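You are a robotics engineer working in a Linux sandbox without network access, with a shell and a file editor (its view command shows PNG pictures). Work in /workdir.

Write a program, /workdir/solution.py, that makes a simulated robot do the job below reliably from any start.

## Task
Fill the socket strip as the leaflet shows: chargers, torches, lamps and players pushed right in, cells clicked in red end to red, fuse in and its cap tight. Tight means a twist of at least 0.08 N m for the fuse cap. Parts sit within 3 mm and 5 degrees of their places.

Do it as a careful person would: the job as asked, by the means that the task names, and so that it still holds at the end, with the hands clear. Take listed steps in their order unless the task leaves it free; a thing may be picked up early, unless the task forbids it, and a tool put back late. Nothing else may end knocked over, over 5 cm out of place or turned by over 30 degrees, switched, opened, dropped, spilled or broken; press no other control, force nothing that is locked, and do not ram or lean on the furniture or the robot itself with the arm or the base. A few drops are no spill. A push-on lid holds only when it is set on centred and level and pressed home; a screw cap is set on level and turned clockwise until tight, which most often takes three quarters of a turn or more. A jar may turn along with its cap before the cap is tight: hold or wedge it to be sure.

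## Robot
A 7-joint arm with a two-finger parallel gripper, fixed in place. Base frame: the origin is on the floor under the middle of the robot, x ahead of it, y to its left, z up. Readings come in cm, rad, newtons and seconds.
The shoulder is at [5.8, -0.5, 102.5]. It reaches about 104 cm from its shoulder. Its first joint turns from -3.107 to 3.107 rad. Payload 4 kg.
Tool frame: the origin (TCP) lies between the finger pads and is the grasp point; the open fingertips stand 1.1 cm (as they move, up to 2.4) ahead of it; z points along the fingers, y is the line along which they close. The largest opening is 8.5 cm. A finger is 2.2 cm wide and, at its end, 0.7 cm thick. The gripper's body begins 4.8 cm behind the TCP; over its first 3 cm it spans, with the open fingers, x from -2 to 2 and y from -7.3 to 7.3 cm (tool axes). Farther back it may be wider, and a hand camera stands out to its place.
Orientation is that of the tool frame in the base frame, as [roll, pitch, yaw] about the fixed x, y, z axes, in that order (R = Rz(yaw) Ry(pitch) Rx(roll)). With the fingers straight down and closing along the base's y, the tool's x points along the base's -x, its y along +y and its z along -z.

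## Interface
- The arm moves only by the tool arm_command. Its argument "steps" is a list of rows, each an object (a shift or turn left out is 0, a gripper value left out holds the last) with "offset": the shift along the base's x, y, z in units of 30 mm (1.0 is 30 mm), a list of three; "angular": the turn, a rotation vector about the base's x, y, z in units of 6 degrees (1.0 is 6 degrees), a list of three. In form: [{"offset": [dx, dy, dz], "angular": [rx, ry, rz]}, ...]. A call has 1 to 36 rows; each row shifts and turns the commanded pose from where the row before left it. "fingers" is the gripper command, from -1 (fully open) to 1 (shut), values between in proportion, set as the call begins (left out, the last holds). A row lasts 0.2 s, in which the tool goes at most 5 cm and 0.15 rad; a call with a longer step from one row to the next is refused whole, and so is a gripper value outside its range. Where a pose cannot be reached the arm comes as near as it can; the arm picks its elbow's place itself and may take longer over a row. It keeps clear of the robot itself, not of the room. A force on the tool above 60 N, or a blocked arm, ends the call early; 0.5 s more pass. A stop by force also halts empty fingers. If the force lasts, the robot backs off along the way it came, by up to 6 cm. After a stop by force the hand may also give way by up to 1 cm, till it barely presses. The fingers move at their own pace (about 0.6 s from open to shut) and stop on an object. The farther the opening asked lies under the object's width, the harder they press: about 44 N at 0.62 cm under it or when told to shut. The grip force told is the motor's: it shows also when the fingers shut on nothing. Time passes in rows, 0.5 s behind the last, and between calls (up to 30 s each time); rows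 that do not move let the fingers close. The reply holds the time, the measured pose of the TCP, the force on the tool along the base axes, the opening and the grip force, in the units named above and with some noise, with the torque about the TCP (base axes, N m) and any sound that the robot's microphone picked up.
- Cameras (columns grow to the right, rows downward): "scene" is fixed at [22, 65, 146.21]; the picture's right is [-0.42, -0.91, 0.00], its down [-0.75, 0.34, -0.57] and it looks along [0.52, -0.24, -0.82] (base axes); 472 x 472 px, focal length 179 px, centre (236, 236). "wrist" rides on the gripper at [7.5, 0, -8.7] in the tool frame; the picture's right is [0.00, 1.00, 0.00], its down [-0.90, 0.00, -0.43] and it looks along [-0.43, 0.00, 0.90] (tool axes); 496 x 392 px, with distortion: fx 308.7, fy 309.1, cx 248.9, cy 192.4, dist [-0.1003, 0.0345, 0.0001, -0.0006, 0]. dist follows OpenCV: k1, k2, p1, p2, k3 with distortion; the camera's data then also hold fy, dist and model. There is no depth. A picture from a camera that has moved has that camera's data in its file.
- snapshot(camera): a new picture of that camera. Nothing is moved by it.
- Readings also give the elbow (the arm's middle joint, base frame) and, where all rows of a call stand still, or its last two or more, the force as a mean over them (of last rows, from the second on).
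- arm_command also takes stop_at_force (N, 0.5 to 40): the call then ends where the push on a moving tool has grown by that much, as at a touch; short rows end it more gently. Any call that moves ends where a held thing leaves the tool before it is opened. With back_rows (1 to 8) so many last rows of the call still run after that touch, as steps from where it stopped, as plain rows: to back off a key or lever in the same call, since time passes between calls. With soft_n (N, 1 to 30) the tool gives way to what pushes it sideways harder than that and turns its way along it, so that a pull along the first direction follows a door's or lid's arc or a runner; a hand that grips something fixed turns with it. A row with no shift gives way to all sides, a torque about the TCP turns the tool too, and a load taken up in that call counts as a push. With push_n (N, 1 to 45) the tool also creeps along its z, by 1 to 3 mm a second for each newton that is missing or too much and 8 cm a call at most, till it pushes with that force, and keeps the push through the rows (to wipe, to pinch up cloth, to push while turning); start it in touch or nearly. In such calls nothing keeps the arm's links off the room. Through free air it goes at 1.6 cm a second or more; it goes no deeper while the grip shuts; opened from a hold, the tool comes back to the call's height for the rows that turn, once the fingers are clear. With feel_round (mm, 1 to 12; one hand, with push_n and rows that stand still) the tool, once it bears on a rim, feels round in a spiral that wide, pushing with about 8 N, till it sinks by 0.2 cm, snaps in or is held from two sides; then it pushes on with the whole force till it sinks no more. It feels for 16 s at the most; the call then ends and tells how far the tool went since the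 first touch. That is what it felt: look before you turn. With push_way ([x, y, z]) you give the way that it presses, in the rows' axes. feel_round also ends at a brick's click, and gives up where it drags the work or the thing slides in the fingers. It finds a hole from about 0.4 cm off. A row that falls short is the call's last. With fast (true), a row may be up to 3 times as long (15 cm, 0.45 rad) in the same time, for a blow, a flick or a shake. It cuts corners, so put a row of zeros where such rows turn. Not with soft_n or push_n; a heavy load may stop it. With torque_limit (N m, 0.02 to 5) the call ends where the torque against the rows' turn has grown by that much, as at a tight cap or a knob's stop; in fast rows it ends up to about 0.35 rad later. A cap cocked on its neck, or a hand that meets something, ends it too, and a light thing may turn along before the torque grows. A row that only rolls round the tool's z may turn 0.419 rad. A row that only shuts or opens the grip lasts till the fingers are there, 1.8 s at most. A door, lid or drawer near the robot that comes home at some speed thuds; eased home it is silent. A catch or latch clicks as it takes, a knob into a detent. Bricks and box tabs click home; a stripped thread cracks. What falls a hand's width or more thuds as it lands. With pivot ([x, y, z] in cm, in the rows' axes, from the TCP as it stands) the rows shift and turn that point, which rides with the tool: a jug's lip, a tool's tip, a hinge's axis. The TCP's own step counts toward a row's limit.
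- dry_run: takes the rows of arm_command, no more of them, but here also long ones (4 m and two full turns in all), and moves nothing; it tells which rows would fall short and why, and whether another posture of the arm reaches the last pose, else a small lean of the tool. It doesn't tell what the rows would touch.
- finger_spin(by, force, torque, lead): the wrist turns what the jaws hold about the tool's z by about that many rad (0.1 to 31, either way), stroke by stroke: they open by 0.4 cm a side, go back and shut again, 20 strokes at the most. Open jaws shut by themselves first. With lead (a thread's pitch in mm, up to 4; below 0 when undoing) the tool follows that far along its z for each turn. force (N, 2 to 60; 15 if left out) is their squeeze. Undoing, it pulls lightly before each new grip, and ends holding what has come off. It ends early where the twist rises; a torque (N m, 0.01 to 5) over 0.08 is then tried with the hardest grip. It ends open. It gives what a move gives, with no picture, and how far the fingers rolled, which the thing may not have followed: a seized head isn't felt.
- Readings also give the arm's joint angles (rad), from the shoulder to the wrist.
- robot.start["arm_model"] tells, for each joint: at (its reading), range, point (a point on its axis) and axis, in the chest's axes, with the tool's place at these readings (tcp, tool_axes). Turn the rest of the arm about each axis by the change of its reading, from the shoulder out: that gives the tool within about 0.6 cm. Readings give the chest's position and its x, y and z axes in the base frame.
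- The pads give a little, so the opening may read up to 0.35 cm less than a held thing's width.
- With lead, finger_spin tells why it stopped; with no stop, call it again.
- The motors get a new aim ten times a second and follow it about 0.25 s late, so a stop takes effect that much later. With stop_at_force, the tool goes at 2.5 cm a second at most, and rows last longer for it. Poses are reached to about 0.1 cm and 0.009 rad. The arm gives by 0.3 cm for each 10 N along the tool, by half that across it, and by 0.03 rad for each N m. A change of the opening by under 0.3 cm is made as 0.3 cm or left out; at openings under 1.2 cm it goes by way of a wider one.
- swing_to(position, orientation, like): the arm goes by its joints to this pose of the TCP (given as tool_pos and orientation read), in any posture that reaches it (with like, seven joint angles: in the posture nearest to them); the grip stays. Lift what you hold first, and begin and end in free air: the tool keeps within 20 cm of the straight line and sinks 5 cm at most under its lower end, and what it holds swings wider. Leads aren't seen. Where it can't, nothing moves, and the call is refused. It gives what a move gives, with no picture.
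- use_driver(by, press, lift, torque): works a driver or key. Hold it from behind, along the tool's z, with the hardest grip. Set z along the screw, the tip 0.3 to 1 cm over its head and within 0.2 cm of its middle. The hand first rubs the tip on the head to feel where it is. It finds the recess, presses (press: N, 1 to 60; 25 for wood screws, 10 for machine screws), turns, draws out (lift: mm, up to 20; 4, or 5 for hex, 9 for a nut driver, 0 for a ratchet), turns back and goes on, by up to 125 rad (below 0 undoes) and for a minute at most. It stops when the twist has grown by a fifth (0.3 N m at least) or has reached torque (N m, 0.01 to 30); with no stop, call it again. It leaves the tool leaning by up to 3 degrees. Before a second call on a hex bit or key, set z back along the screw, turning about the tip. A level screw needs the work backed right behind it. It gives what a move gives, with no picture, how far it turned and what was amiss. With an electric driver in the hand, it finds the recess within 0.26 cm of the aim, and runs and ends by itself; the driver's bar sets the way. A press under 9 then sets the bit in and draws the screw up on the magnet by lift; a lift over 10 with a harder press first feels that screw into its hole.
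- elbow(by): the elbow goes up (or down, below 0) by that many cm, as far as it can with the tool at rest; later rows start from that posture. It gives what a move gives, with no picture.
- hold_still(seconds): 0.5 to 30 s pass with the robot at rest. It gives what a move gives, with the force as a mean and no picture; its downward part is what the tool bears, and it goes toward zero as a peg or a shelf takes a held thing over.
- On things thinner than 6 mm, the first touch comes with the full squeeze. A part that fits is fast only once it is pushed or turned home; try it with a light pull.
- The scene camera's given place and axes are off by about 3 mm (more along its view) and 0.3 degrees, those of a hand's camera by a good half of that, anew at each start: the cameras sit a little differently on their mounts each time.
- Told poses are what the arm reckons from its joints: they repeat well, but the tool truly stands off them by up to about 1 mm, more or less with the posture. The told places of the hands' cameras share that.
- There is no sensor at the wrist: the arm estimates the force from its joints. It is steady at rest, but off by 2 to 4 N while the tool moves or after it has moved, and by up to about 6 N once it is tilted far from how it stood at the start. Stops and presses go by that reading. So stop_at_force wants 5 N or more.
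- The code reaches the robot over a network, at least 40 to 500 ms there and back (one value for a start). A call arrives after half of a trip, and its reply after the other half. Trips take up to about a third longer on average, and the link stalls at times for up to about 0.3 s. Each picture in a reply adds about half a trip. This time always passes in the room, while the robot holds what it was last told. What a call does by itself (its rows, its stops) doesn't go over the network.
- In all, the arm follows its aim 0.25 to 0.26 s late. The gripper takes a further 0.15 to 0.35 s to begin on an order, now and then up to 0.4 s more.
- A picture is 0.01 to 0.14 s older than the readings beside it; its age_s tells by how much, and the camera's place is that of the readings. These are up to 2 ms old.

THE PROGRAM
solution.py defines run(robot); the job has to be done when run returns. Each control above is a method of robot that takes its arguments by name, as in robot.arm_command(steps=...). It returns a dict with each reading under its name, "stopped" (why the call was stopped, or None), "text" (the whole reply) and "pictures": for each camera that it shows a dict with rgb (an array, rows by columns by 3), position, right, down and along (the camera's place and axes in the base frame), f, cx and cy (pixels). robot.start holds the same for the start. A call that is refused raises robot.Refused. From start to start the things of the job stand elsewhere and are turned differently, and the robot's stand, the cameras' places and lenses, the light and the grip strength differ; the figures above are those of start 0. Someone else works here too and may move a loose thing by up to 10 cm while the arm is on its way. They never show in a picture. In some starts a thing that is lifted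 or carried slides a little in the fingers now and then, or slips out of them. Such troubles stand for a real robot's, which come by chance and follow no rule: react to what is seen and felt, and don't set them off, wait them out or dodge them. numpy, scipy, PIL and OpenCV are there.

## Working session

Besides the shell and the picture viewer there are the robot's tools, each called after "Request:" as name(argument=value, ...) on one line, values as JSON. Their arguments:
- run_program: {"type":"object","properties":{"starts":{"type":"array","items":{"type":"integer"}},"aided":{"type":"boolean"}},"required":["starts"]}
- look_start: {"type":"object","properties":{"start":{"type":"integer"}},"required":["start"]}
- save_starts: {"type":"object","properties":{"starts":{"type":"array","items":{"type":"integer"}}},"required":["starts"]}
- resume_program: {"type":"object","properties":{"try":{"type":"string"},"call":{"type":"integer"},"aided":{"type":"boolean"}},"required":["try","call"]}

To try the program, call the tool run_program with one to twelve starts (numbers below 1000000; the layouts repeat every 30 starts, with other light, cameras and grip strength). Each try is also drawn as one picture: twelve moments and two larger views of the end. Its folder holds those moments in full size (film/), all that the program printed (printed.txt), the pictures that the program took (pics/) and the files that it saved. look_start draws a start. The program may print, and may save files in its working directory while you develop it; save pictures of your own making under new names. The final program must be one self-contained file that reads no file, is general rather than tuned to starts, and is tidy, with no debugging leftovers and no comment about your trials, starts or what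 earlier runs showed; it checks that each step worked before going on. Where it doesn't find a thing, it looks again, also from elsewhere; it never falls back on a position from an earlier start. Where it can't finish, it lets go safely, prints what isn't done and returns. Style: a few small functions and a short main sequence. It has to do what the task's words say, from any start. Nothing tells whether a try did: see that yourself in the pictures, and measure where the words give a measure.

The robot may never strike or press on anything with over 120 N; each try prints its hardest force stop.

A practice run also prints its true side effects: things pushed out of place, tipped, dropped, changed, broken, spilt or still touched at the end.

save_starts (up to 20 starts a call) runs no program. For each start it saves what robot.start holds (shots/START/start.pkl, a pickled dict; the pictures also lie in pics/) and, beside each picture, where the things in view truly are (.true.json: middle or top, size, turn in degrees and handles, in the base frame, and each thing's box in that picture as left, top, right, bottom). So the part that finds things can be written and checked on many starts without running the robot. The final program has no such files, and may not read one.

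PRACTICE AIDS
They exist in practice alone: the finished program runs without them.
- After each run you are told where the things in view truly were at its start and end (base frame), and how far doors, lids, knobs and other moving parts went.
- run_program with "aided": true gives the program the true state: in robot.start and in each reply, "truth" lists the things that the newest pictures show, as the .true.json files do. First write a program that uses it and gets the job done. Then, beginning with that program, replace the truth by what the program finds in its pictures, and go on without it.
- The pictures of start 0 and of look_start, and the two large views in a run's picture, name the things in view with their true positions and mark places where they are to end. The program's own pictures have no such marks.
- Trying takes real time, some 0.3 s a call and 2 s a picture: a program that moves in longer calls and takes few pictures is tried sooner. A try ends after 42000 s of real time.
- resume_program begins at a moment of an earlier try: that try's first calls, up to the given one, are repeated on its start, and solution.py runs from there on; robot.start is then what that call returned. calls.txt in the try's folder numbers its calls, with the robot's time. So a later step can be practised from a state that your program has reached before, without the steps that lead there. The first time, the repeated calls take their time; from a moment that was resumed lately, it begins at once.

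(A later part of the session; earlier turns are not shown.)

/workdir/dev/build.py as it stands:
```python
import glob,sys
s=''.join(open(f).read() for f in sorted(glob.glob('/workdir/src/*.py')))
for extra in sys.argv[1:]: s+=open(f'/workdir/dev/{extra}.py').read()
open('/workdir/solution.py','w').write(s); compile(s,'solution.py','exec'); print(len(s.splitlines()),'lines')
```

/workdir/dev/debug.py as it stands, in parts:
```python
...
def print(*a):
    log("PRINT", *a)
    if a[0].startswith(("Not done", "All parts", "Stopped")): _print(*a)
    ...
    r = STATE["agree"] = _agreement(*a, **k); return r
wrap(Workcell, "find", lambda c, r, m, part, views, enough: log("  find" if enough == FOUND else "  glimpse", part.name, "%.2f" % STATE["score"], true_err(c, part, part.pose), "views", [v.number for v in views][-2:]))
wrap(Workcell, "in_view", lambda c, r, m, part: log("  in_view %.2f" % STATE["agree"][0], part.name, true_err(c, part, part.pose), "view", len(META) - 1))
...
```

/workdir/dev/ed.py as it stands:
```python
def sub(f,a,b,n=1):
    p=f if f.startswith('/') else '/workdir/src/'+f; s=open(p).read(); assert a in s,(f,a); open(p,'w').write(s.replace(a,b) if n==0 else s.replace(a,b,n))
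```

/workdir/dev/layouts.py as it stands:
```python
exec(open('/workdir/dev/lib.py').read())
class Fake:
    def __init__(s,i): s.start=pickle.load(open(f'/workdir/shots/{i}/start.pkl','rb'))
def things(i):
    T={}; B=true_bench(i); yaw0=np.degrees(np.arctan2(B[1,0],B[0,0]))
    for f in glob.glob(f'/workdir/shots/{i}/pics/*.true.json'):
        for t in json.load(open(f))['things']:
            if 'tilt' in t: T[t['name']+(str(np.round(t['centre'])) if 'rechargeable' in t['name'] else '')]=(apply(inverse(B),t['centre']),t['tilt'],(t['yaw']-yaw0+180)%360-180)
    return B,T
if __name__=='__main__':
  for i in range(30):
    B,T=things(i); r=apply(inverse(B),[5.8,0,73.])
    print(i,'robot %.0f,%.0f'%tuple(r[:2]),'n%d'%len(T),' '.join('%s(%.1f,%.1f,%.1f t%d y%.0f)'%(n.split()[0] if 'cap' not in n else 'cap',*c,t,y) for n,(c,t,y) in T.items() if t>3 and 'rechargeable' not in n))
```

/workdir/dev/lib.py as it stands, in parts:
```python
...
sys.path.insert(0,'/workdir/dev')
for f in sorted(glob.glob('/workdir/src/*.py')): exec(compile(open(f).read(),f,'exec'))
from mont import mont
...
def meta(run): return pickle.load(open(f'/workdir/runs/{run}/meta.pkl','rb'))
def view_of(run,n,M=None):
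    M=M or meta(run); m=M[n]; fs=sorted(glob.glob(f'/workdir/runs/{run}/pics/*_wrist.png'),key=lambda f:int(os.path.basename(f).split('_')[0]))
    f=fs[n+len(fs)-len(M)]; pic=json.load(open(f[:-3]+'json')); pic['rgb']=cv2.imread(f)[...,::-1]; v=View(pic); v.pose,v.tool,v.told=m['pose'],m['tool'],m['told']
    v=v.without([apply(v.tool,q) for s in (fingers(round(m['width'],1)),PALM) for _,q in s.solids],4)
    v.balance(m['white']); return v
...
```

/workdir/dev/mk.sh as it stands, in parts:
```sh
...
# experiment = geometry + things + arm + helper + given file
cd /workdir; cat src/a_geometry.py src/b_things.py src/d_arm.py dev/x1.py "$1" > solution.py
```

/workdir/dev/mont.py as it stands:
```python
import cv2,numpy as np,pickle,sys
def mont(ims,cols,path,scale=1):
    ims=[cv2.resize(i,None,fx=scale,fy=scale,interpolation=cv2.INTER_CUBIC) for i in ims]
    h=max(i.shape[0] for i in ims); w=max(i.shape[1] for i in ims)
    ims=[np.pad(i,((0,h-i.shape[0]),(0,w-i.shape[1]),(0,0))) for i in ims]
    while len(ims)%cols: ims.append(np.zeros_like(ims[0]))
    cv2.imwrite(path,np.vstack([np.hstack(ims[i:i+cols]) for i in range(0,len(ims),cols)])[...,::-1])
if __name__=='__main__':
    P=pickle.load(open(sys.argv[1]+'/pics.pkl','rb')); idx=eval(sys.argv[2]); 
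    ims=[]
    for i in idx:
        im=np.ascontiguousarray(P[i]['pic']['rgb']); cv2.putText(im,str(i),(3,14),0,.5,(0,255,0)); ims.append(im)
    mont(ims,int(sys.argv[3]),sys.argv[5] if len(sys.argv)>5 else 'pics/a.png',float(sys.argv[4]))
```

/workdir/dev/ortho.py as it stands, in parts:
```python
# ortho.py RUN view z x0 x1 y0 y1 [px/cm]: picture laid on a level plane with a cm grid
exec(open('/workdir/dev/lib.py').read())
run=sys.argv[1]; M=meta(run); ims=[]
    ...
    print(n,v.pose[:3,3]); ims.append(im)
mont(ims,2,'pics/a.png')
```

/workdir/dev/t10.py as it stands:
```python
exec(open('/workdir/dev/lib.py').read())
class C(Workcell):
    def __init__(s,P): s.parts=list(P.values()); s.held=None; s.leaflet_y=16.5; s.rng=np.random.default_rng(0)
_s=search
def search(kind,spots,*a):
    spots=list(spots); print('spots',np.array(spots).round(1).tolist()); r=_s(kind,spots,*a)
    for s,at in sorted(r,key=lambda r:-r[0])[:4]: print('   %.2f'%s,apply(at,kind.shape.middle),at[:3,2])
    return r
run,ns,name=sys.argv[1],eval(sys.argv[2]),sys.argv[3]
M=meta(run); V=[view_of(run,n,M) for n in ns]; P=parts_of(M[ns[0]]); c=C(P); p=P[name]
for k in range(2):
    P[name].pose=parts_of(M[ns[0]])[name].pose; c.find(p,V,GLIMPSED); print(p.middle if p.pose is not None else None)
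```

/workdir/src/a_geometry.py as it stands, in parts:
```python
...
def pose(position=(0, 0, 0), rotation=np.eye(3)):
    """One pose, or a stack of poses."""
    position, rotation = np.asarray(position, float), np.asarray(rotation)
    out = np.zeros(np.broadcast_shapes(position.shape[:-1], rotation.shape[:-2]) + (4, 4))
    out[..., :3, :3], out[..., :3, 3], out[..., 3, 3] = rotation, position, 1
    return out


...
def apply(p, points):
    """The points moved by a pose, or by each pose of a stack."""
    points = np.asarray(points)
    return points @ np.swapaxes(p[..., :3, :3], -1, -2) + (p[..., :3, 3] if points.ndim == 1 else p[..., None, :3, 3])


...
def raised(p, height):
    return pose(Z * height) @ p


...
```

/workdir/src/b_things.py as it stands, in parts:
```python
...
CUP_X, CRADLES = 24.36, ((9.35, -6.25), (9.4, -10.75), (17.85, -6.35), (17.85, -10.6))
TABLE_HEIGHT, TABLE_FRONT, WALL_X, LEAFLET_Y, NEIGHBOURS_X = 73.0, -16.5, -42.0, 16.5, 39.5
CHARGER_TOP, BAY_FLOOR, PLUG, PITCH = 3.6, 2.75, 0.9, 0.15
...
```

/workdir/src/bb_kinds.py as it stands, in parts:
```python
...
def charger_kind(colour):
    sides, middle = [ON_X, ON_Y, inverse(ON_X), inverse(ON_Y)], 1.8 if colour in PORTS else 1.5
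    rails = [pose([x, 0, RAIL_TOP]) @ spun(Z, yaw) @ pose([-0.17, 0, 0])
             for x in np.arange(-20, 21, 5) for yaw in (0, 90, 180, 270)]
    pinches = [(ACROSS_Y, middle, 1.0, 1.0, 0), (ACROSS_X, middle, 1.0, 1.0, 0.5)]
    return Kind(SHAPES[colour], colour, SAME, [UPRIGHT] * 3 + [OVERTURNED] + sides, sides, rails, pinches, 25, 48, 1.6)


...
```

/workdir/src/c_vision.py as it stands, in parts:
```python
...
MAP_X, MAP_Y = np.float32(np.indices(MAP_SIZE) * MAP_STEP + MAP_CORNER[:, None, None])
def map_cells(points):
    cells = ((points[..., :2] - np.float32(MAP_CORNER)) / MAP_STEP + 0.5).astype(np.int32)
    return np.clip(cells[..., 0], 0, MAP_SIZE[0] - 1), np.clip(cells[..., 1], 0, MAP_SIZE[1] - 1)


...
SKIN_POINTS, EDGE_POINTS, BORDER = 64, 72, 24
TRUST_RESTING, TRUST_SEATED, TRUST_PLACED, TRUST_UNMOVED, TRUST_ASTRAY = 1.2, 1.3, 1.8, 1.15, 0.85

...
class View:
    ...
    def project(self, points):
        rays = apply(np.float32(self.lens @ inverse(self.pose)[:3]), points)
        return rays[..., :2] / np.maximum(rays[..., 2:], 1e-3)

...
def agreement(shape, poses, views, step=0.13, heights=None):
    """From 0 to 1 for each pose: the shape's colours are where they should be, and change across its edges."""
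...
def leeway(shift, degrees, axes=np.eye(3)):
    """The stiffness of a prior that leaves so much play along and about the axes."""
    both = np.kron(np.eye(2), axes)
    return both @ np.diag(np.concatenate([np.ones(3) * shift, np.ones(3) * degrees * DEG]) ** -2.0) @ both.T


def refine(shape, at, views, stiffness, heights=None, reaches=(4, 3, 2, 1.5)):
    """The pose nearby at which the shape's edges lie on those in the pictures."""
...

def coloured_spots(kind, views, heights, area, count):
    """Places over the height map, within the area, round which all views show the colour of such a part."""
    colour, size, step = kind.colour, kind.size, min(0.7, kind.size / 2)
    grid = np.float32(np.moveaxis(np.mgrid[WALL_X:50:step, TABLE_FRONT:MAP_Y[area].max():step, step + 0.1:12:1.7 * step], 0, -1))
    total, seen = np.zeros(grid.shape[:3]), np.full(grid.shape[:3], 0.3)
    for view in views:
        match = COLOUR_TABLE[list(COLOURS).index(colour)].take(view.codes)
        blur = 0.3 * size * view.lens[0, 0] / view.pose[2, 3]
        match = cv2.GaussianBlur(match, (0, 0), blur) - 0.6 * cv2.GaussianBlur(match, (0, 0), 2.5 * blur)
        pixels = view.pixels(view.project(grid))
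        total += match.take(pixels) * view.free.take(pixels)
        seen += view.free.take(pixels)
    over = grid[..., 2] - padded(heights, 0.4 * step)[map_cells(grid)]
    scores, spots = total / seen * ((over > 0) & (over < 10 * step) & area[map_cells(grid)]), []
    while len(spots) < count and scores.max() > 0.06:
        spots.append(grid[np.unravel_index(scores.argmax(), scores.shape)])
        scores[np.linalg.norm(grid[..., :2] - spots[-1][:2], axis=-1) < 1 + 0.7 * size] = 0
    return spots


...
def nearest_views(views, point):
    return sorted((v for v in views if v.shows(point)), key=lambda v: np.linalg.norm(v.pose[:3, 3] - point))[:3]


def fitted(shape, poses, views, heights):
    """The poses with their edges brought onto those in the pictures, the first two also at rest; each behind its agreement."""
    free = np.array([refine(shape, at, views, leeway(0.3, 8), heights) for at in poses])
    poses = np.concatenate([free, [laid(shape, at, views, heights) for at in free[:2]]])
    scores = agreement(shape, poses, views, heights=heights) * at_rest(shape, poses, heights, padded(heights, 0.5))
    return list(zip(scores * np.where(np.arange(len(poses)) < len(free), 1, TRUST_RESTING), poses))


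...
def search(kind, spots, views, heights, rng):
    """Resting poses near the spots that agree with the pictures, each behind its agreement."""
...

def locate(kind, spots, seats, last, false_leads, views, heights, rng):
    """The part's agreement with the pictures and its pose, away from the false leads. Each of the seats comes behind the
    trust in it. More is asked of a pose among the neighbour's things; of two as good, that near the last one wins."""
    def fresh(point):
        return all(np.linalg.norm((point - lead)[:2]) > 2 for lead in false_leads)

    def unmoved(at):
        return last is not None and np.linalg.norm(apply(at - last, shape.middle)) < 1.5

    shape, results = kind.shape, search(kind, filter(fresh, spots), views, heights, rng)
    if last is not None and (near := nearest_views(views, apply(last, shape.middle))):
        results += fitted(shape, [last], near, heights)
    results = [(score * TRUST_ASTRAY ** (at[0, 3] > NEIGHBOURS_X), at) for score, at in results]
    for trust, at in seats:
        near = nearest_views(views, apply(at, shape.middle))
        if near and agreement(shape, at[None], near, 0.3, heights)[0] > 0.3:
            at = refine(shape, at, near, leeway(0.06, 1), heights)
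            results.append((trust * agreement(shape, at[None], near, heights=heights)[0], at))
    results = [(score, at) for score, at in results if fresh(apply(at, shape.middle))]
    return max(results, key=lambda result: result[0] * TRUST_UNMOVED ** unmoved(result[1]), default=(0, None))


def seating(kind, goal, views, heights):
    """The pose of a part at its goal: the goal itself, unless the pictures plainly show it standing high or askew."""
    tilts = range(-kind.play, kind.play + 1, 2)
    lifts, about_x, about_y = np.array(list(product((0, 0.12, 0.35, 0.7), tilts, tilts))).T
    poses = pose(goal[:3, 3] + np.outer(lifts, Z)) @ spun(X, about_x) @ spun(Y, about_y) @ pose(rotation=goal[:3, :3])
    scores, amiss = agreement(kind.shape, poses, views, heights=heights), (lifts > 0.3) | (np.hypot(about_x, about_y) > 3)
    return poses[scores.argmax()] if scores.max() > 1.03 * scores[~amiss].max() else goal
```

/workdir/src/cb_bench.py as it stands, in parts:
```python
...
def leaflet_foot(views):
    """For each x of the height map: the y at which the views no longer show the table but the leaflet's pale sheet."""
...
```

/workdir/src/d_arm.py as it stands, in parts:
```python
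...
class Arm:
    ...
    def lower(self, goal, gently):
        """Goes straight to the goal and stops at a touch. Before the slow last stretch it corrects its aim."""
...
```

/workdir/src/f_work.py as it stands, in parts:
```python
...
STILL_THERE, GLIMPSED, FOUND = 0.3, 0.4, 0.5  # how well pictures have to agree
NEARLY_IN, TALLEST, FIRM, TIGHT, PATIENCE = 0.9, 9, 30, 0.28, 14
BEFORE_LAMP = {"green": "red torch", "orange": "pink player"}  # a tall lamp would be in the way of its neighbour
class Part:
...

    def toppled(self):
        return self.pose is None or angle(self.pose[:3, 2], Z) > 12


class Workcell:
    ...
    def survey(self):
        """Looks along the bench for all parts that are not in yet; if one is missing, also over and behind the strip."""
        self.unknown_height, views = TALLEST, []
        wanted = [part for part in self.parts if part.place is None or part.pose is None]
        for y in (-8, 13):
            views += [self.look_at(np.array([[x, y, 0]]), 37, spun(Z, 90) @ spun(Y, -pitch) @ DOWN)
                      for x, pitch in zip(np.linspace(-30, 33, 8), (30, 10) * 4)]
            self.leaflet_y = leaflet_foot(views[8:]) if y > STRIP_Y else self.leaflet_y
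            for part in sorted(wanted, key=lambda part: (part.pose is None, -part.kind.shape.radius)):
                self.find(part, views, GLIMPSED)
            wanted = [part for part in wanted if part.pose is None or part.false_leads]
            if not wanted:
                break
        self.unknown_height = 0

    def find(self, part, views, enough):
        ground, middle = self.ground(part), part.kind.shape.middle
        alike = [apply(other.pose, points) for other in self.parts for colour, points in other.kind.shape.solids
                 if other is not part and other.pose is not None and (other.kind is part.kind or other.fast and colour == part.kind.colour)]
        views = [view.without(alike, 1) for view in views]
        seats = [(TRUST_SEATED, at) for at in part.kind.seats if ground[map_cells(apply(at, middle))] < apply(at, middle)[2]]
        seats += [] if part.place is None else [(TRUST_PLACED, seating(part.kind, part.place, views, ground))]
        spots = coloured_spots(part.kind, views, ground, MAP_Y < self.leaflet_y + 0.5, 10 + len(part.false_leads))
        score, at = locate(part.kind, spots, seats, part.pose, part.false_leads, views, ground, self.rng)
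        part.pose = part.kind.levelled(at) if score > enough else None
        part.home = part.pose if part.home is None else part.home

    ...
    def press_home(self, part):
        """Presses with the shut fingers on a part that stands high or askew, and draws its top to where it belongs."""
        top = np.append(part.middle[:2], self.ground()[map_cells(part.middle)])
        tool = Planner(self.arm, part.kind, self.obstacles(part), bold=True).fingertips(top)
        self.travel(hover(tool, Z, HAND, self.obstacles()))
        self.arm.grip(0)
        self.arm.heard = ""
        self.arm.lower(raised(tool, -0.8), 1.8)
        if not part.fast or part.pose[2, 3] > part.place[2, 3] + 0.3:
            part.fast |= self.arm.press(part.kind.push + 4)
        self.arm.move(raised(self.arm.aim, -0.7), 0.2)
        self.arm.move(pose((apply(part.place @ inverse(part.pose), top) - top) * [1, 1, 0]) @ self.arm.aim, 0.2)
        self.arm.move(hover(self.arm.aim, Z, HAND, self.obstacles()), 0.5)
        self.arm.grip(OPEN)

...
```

```bash
cd /workdir; cat dev/ortho.py; cat > dev/nb.py <<'EOF'
exec(open('/workdir/dev/lib.py').read())
ims=[]
for run in sorted(os.path.basename(p) for p in glob.glob('/workdir/runs/0[23][137]_start*') if os.path.basename(p)[:3] in('023','027','031')):
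    M=meta(run); n=next(i for i,m in enumerate(M) if any(p[1] is not None for p in m['parts']))-1
    n=min((i for i in range(6,n+1)),key=lambda i:abs(M[i]['pose'][0,3]-33)+abs(M[i]['pose'][1,3]+8)*0.1)
    v=view_of(run,n,M); g=np.stack(np.meshgrid(np.arange(28,56,.1),np.arange(16,-20,-.1),[0.5]),-1)[:,:,0]
    im=np.uint8(cv2.remap(v.rgb,np.float32(v.project(g)),None,cv2.INTER_LINEAR).clip(0,255)).copy()
    for u in (36,38,40): cv2.line(im,(int((u-28)*10),0),(int((u-28)*10),360),(0,255,0) if u==38 else (0,120,0),1)
    cv2.putText(im,run[4:],(3,14),0,.5,(255,255,0)); ims.append(im)
mont(ims,6,'pics/a.png')
EOF
python dev/nb.py
```

```text
# ortho.py RUN view z x0 x1 y0 y1 [px/cm]: picture laid on a level plane with a cm grid
exec(open('/workdir/dev/lib.py').read())
run=sys.argv[1]; M=meta(run); ims=[]
z,x0,x1,y0,y1=map(float,sys.argv[3:8]); s=float(sys.argv[8]) if len(sys.argv)>8 else 50
for n in eval(sys.argv[2]):
    v=view_of(run,n,M); xs,ys=np.meshgrid(np.arange(x0,x1,1/s),np.arange(y1,y0,-1/s))
    im=np.uint8(cv2.remap(v.rgb,np.float32(v.project(np.stack([xs,ys,0*xs+z],-1))),None,cv2.INTER_CUBIC).clip(0,255))
    for x in range(int(np.ceil(x0)),int(x1)+1):
        for y in range(int(np.ceil(y0)),int(y1)+1): cv2.circle(im,(int((x-x0)*s),int((y1-y)*s)),1,(0,255,0),-1)
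        cv2.putText(im,str(x),(int((x-x0)*s)-6,12),0,.4,(0,255,0))
    for y in range(int(np.ceil(y0)),int(y1)+1): cv2.putText(im,str(y),(0,int((y1-y)*s)+4),0,.4,(0,255,0))
    print(n,v.pose[:3,3]); ims.append(im)
mont(ims,2,'pics/a.png')
```

View /workdir/pics/a.png

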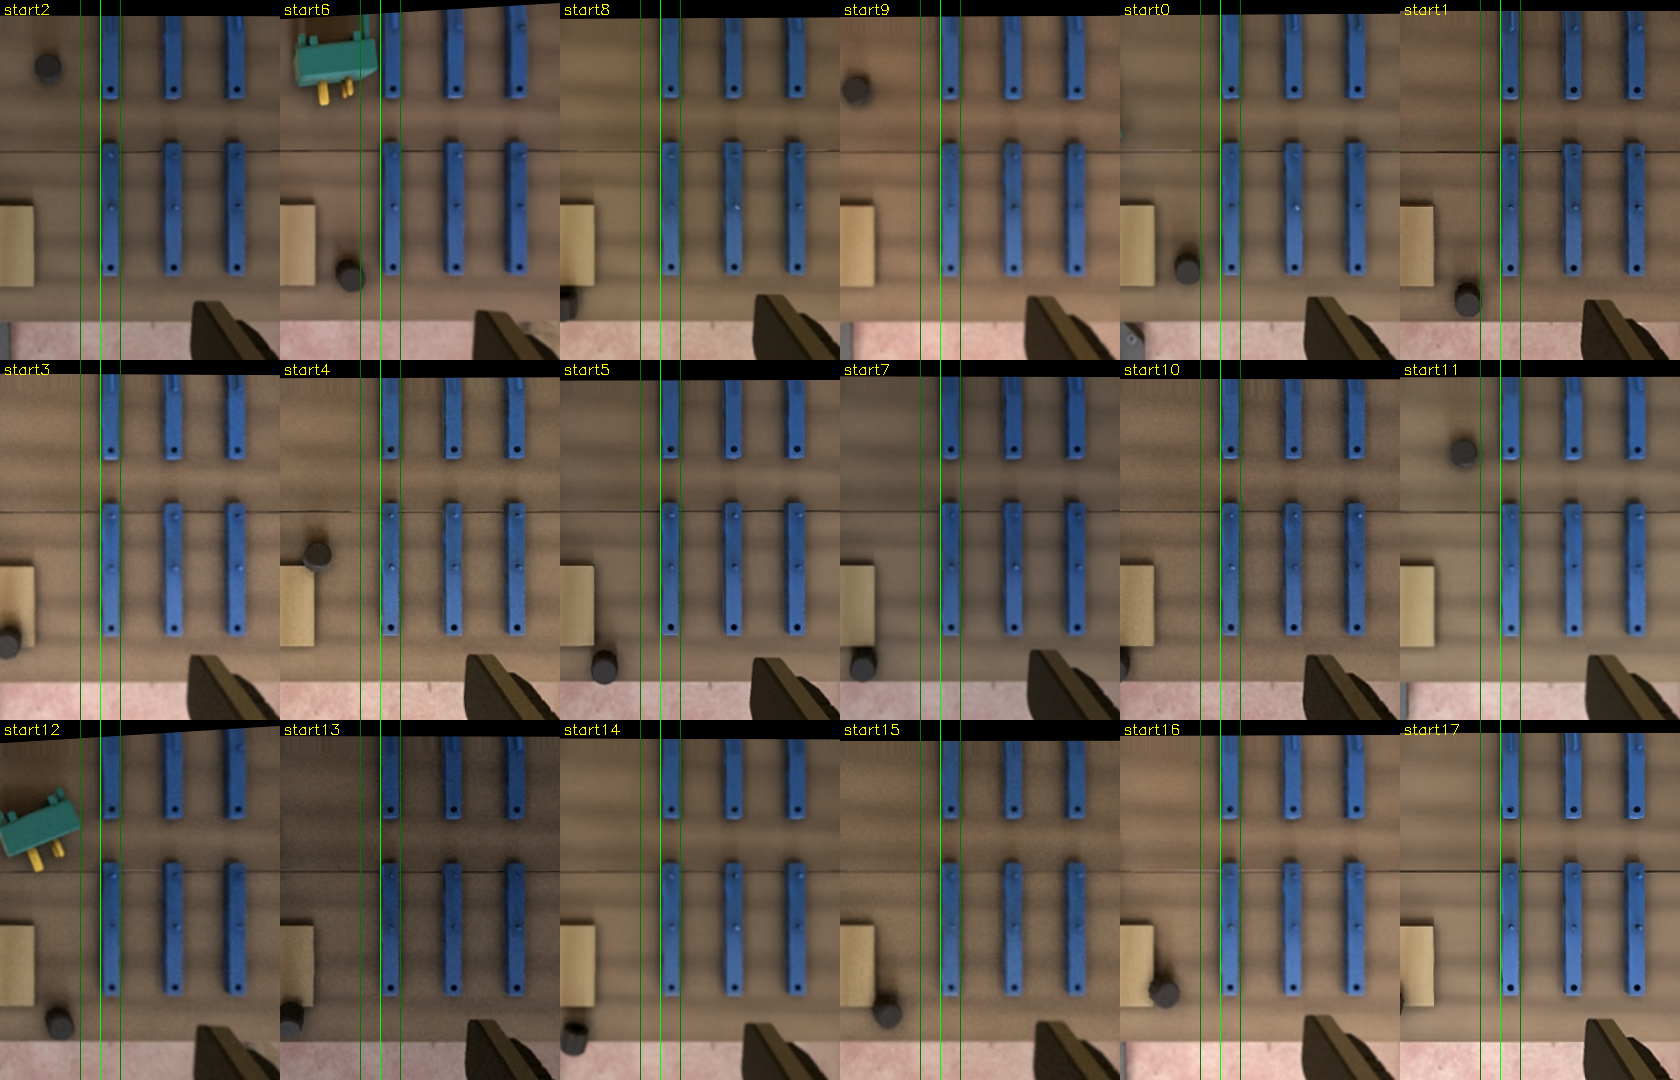

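```bash
cd /workdir; cat > /tmp/e2.py <<'EOF'
exec(open('/workdir/dev/ed.py').read())
V,A,W,K='c_vision.py','d_arm.py','f_work.py','bb_kinds.py'
sub('b_things.py',"16.5, 39.5","16.5, 38.0")
sub(V,"1.2, 1.3, 1.8, 1.15, 0.85","1.2, 1.3, 1.5, 1.15, 0.85")
s=open('/workdir/src/'+V).read()
a=s.index("def locate("); b=s.index("def seating(")
s=s[:a]+'''def locate(kind, spots, seats, last, area, views, heights, rng):
    """The part's agreement with the pictures and its pose within the area. Each of the seats comes behind the trust
    in it. More is asked of a pose among the neighbour's things; of two as good, that near the last one wins."""
    def unmoved(at):
        return last is not None and np.linalg.norm(apply(at - last, shape.middle)) < 1.5

    shape, results = kind.shape, search(kind, spots, views, heights, rng)
    if last is not None and (near := nearest_views(views, apply(last, shape.middle))):
        results += fitted(shape, [last], near, heights)
    results = [(score * TRUST_ASTRAY ** (apply(at, shape.middle)[0] > NEIGHBOURS_X), at) for score, at in results]
    for trust, at in seats:
        near = nearest_views(views, apply(at, shape.middle))
        if near and agreement(shape, at[None], near, 0.3, heights)[0] > 0.3:
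            at = refine(shape, at, near, leeway(0.06, 1), heights)
            results.append((trust * agreement(shape, at[None], near, heights=heights)[0], at))
    results = [(score, at) for score, at in results if area[map_cells(apply(at, shape.middle))]]
    return max(results, key=lambda result: result[0] * TRUST_UNMOVED ** unmoved(result[1]), default=(0, None))


'''+s[b:]
open('/workdir/src/'+V,'w').write(s)
sub(V,"def coloured_spots(kind, views, heights, area, count):","def coloured_spots(kind, views, heights, area, count=10):")
sub(W,"""        spots = coloured_spots(part.kind, views, ground, MAP_Y < self.leaflet_y + 0.5, 10 + len(part.false_leads))
        score, at = locate(part.kind, spots, seats, part.pose, part.false_leads, views, ground, self.rng)
""","""        spots = coloured_spots(part.kind, views, ground, part.search_area() & (MAP_Y < self.leaflet_y + 0.5))
        score, at = locate(part.kind, spots, seats, part.pose, part.search_area(), views, ground, self.rng)
""")
sub(W,"""    def toppled(self):""","""    def search_area(self):
        \"\"\"The height map but for the false leads and, if the part is as blue as they are, the neighbour's things.\"\"\"
        leads = [np.hypot(MAP_X - x, MAP_Y - y) > 2 for x, y, _ in self.false_leads]
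        return np.all([(MAP_X < NEIGHBOURS_X - 1) | (self.kind.colour != "blue"), *leads], axis=0)

    def toppled(self):""")
sub(W,"FIRM, TIGHT, PATIENCE = 0.9,","FIRM, TIGHT, PATIENCE = 1.4,")
sub(W,"""        self.arm.lower(raised(tool, -0.8), 1.8)
        if not part.fast or part.pose[2, 3] > part.place[2, 3] + 0.3:
""","""        if self.arm.lower(raised(tool, -1.0), 2.2):
            part.fast = False
        elif not part.fast or part.pose[2, 3] > part.place[2, 3] + 0.3:
""")
sub(K,"pinches, 25, 48, 1.6)","pinches, 25, 50, 1.6)")
EOF
python /tmp/e2.py; python dev/t10.py 032_start10 "list(range(139,155))" "blue player"; python - <<'EOF'
exec(open('/workdir/dev/lib.py').read())
M=meta('032_start10'); V=[view_of('032_start10',n,M) for n in range(147,155)]
f=leaflet_foot(V); print(f[::50,0])
mont([np.uint8(v.rgb.clip(0,255)) for v in V[2:6]],4,'pics/a.png')
EOF
```

```text
spots [[-9.800000190734863, 8.699999809265137, 6.800000190734863], [-9.800000190734863, 11.5, 7.900000095367432], [-22.399999618530273, -16.5, 6.800000190734863], [36.400001525878906, 11.5, 5.599999904632568], [36.400001525878906, 16.399999618530273, 5.599999904632568], [-0.699999988079071, 9.399999618530273, 6.800000190734863], [-13.300000190734863, 7.300000190734863, 7.900000095367432], [35.0, -12.300000190734863, 6.800000190734863], [-21.0, 8.0, 5.599999904632568], [-7.0, 10.100000381469727, 11.5]]
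   0.55 [38.64 15.76  1.25] [0. 1. 0.]
   0.47 [38.93 16.68  1.01] [-0.01 -1.    0.01]
   0.46 [38.72 16.72  0.74] [-0.04 -1.    0.  ]
   0.43 [38.69 15.73  1.46] [-0.38  0.74  0.56]
[-9.75  9.94  7.42]
spots [[-9.800000190734863, 8.699999809265137, 6.800000190734863], [-9.800000190734863, 11.5, 7.900000095367432], [-22.399999618530273, -16.5, 6.800000190734863], [36.400001525878906, 11.5, 5.599999904632568], [36.400001525878906, 16.399999618530273, 5.599999904632568], [-0.699999988079071, 9.399999618530273, 6.800000190734863], [-13.300000190734863, 7.300000190734863, 7.900000095367432], [35.0, -12.300000190734863, 6.800000190734863], [-21.0, 8.0, 5.599999904632568], [-7.0, 10.100000381469727, 11.5]]
   0.43 [38.77 10.73  0.94] [-0.01  1.   -0.  ]
   0.42 [-9.43  9.95  7.1 ] [-0.07  0.02  1.  ]
   0.42 [38.49 12.24  1.98] [-0.09 -0.95  0.29]
   0.42 [-10.24  10.29   8.36] [-0.04 -0.28  0.96]
[-9.43  9.95  7.1 ]
[31.9 31.9 31.9 31.9 31.9 25.7 22.2 22.3 23.3 24.3 25.2 26.2 27.2 28.3 29.3 31.9 31.9 31.9 31.9 31.9 31.9]
```

View /workdir/pics/a.png

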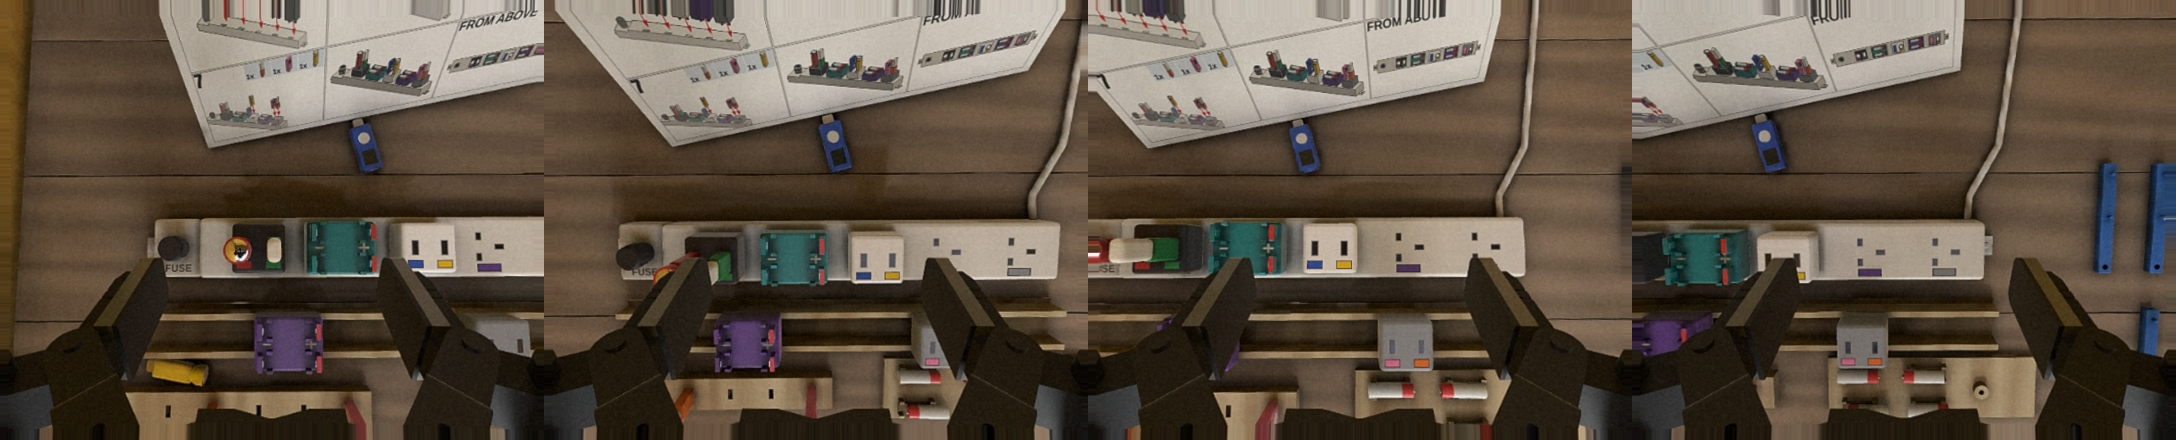

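```bash
cd /workdir; cat > /tmp/e3.py <<'EOF'
exec(open('/workdir/dev/ed.py').read())
W='f_work.py'
sub(W,"        for y in (-8, 13):\n","        for y, enough in ((-8, FOUND), (13, GLIMPSED)):\n")
sub(W,"self.find(part, views, GLIMPSED)","self.find(part, views, enough)")
sub('/workdir/dev/debug.py','''"  find" if enough == FOUND else "  glimpse"''','''"  find" if len(views) == 2 else "  glimpse"''')
sub('/workdir/dev/t10.py',"c=C(P); p=P[name]","c=C(P); p=P[name]\nif len(V)==16: c.leaflet_y=leaflet_foot(V[8:])")
sub('/workdir/dev/t10.py',"np.array(spots).round(1).tolist()","np.array(spots,float).round(1).tolist()")
EOF
python /tmp/e3.py; python dev/t10.py 032_start10 "list(range(139,155))" "blue player"; cat dev/ptest.py | head -30; grep -h "glimpse" runs/031_start1?/log.txt | awk '$1<130' | awk '{for(i=1;i<=NF;i++) if($i ~ /^0\.[0-9][0-9]$/){print $i, $3; break}}' | sort | head -12 | tr '\n' ';'
```

```text
spots [[0.0, 19.2, 0.8], [-1.4, 23.4, 0.8], [-9.8, 8.7, 6.8], [-9.8, 11.5, 7.9], [-22.4, -16.5, 6.8], [36.4, 11.5, 5.6], [36.4, 16.4, 5.6], [-0.7, 9.4, 6.8], [-13.3, 7.3, 7.9], [35.0, -12.3, 6.8]]
   0.77 [-0.81 21.77  0.61] [ 0.26 -0.96  0.  ]
   0.65 [-0.81 21.77  0.59] [ 0.26 -0.97  0.02]
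   0.62 [-0.58 20.95  0.62] [-0.26  0.97 -0.  ]
   0.54 [38.62 11.97  1.25] [ 0.02 -1.   -0.  ]
[-0.81 21.77  0.61]
spots [[0.0, 19.2, 0.8], [-1.4, 23.4, 0.8], [-9.8, 8.7, 6.8], [-9.8, 11.5, 7.9], [-22.4, -16.5, 6.8], [36.4, 11.5, 5.6], [36.4, 16.4, 5.6], [-0.7, 9.4, 6.8], [-13.3, 7.3, 7.9], [35.0, -12.3, 6.8]]
   0.78 [-0.82 21.77  0.61] [ 0.26 -0.97  0.  ]
   0.65 [-0.81 21.77  0.61] [ 0.26 -0.97  0.02]
   0.63 [-0.58 20.95  0.62] [-0.26  0.97 -0.  ]
   0.61 [-1.16 23.05  0.61] [-0.24  0.97 -0.  ]
[-0.82 21.77  0.61]
exec(open('/workdir/dev/layouts.py').read().split("if __name__")[0])
from multiprocessing import Pool
def layout(i,flip):
    B,T=things(i); steps=leaflet(); c=Workcell(Fake(i),[p for s in steps for p in s]); c.arm.bench=B; c.unknown_height=0
    T.setdefault('fuse cap',(np.array([28.0,-8.5,1.85]),0,0))
    for p in c.parts:
        k=p.kind; mid=k.shape.middle
        if p.name=='fuse': p.pose=k.seats[0]; continue
        if p.name.startswith('cell'): p.pose=k.levelled(k.seats[2*int(p.name[-1])-2+flip]); p.home=p.pose; continue
        ce,t,y=next(v for n,v in T.items() if n.startswith('fuse cap' if p.name=='fuse cap' else p.name.split()[0]))
        if 'torch' in p.name and t>45: R=spun(Z,y+180*(1-flip))@spun(Y,t)
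        elif t>45: R=spun(Z,y)@spun(X,t*(1-2*flip))
        else: R=spun(Z,y)@spun(X,t*(1-2*flip))
        p.pose=k.levelled(pose(ce)@R@pose(-mid))
    return c,steps
def desc(at): return "l%.0f/s%.0f"%(angle(at[:3,2],-Z),abs(90-angle(at[:3,1],Z)))
def sim(a):
    i,flip,pat=a; c,steps=layout(i,flip); out=[]
    for step in steps:
        for p in sorted(step,key=lambda p:p.toppled()+2*('lamp' in p.name)):
            goal=c.goals(p)[0]; s=''; top=p.toppled() and 'cell' not in p.name
            if re.search(pat,p.name) and (top or not flip):
                for n in range(5):
                    try: (tool,_,w),place=Planner(c.arm,p.kind,c.obstacles(p)).first_move(p.pose,goal,np.zeros)
                    except Setback as e:
                        s+=' NOWAY'; near=sorted([o for o in c.parts if not o.done and o is not p],key=lambda o:np.linalg.norm(o.middle-p.middle))[:3]
                        for k in (1,2,3):
                            try: Planner(c.arm,p.kind,c.obstacles(p,*near[:k])).first_move(p.pose,goal,np.zeros); s+='(ok without %s)'%[o.name for o in near[:k]]; break
                            except Setback: pass
                        break
0.46 black;0.55 orange;0.58 orange;0.59 orange;0.59 red;0.60 orange;0.62 orange;0.62 yellow;0.64 black;0.64 blue;0.64 blue;0.64 orange;
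```

```bash
cd /workdir; tail -8 dev/ptest.py; timeout 560 python dev/ptest.py 2>&1 | cut -c1-220 | grep -i "noway\|error\|Trace" | head; python dev/build.py debug
```

```text
                if top or s.count('>')>1 or 'NO' in s: out.append(p.name.split()[0 if p.name!='fuse cap' else 1]+':'+s)
            p.pose,p.done=goal,True
    return '%d%s '%(i,'ab'[flip])+' | '.join(out)
import re
if __name__=='__main__':
    ids=eval(sys.argv[2]) if len(sys.argv)>2 else range(30)
    with Pool(2) as pl:
        for r in pl.imap(sim,[(i,f,sys.argv[1]) for i in ids for f in eval(sys.argv[3] if len(sys.argv)>3 else '(0,1)')]): print(r,flush=True)
Traceback (most recent call last):
IndexError: list index out of range
1815 lines
```

```bash
cd /workdir; sed -i 's/p.pose,p.done=goal,True/p.pose,p.place,p.done=goal,goal,True/' dev/ptest.py; timeout 570 python dev/ptest.py "charger|cap" "range(30)" "(0,)" 2>&1 | cut -c1-200 | awk 'length>5' | head -40
```

```text
0a teal: l28/s0 w6.8>G
2a white: l10/s0 w5.2>tab(32,2) l50/s0 w5.2>seat l0/s0 w4.8>G
3a white: l0/s0 w5.2>tab(32,2) l50/s0 w5.2>seat l0/s0 w4.8>G
4a cap: l15/s11 w2.6>G | white: l10/s0 w5.2>tab(32,2) l50/s0 w5.2>seat l0/s0 w4.8>G
5a white: l0/s0 w5.2>tab(32,2) l50/s0 w5.2>seat l0/s0 w4.8>G
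6a teal: l30/s0 w6.8>tab(-33,-1) l0/s0 w6.8>tab(-34,0) l50/s0 w6.8>seat l0/s0 w5.2>G
8a cap: l40/s0 w2.6>tab(32,1) l0/s0 w2.6>G
12a teal: l20/s0 w6.8>tab(-33,-1) l0/s0 w6.8>tab(-34,0) l50/s0 w6.8>seat l0/s0 w5.2>G
16a cap: l23/s11 w2.6>G | black: l13/s0 w5.2>G
17a white: l0/s0 w5.2>tab(30,9) l50/s0 w5.2>seat l0/s0 w4.8>G
18a teal: l30/s0 w6.8>seat l0/s0 w5.2>G
26a teal: l20/s0 w6.8>tab(31,2) l50/s0 w6.8>seat l0/s0 w5.2>G
27a cap: l24/s6 w2.6>G | teal: l40/s0 w6.8>seat l0/s0 w5.2>G
28a teal: l30/s0 w6.8>seat l0/s0 w5.2>G | white: l0/s0 w5.2>tab(-34,0) l50/s0 w5.2>seat l10/s0 w5.2>G
```

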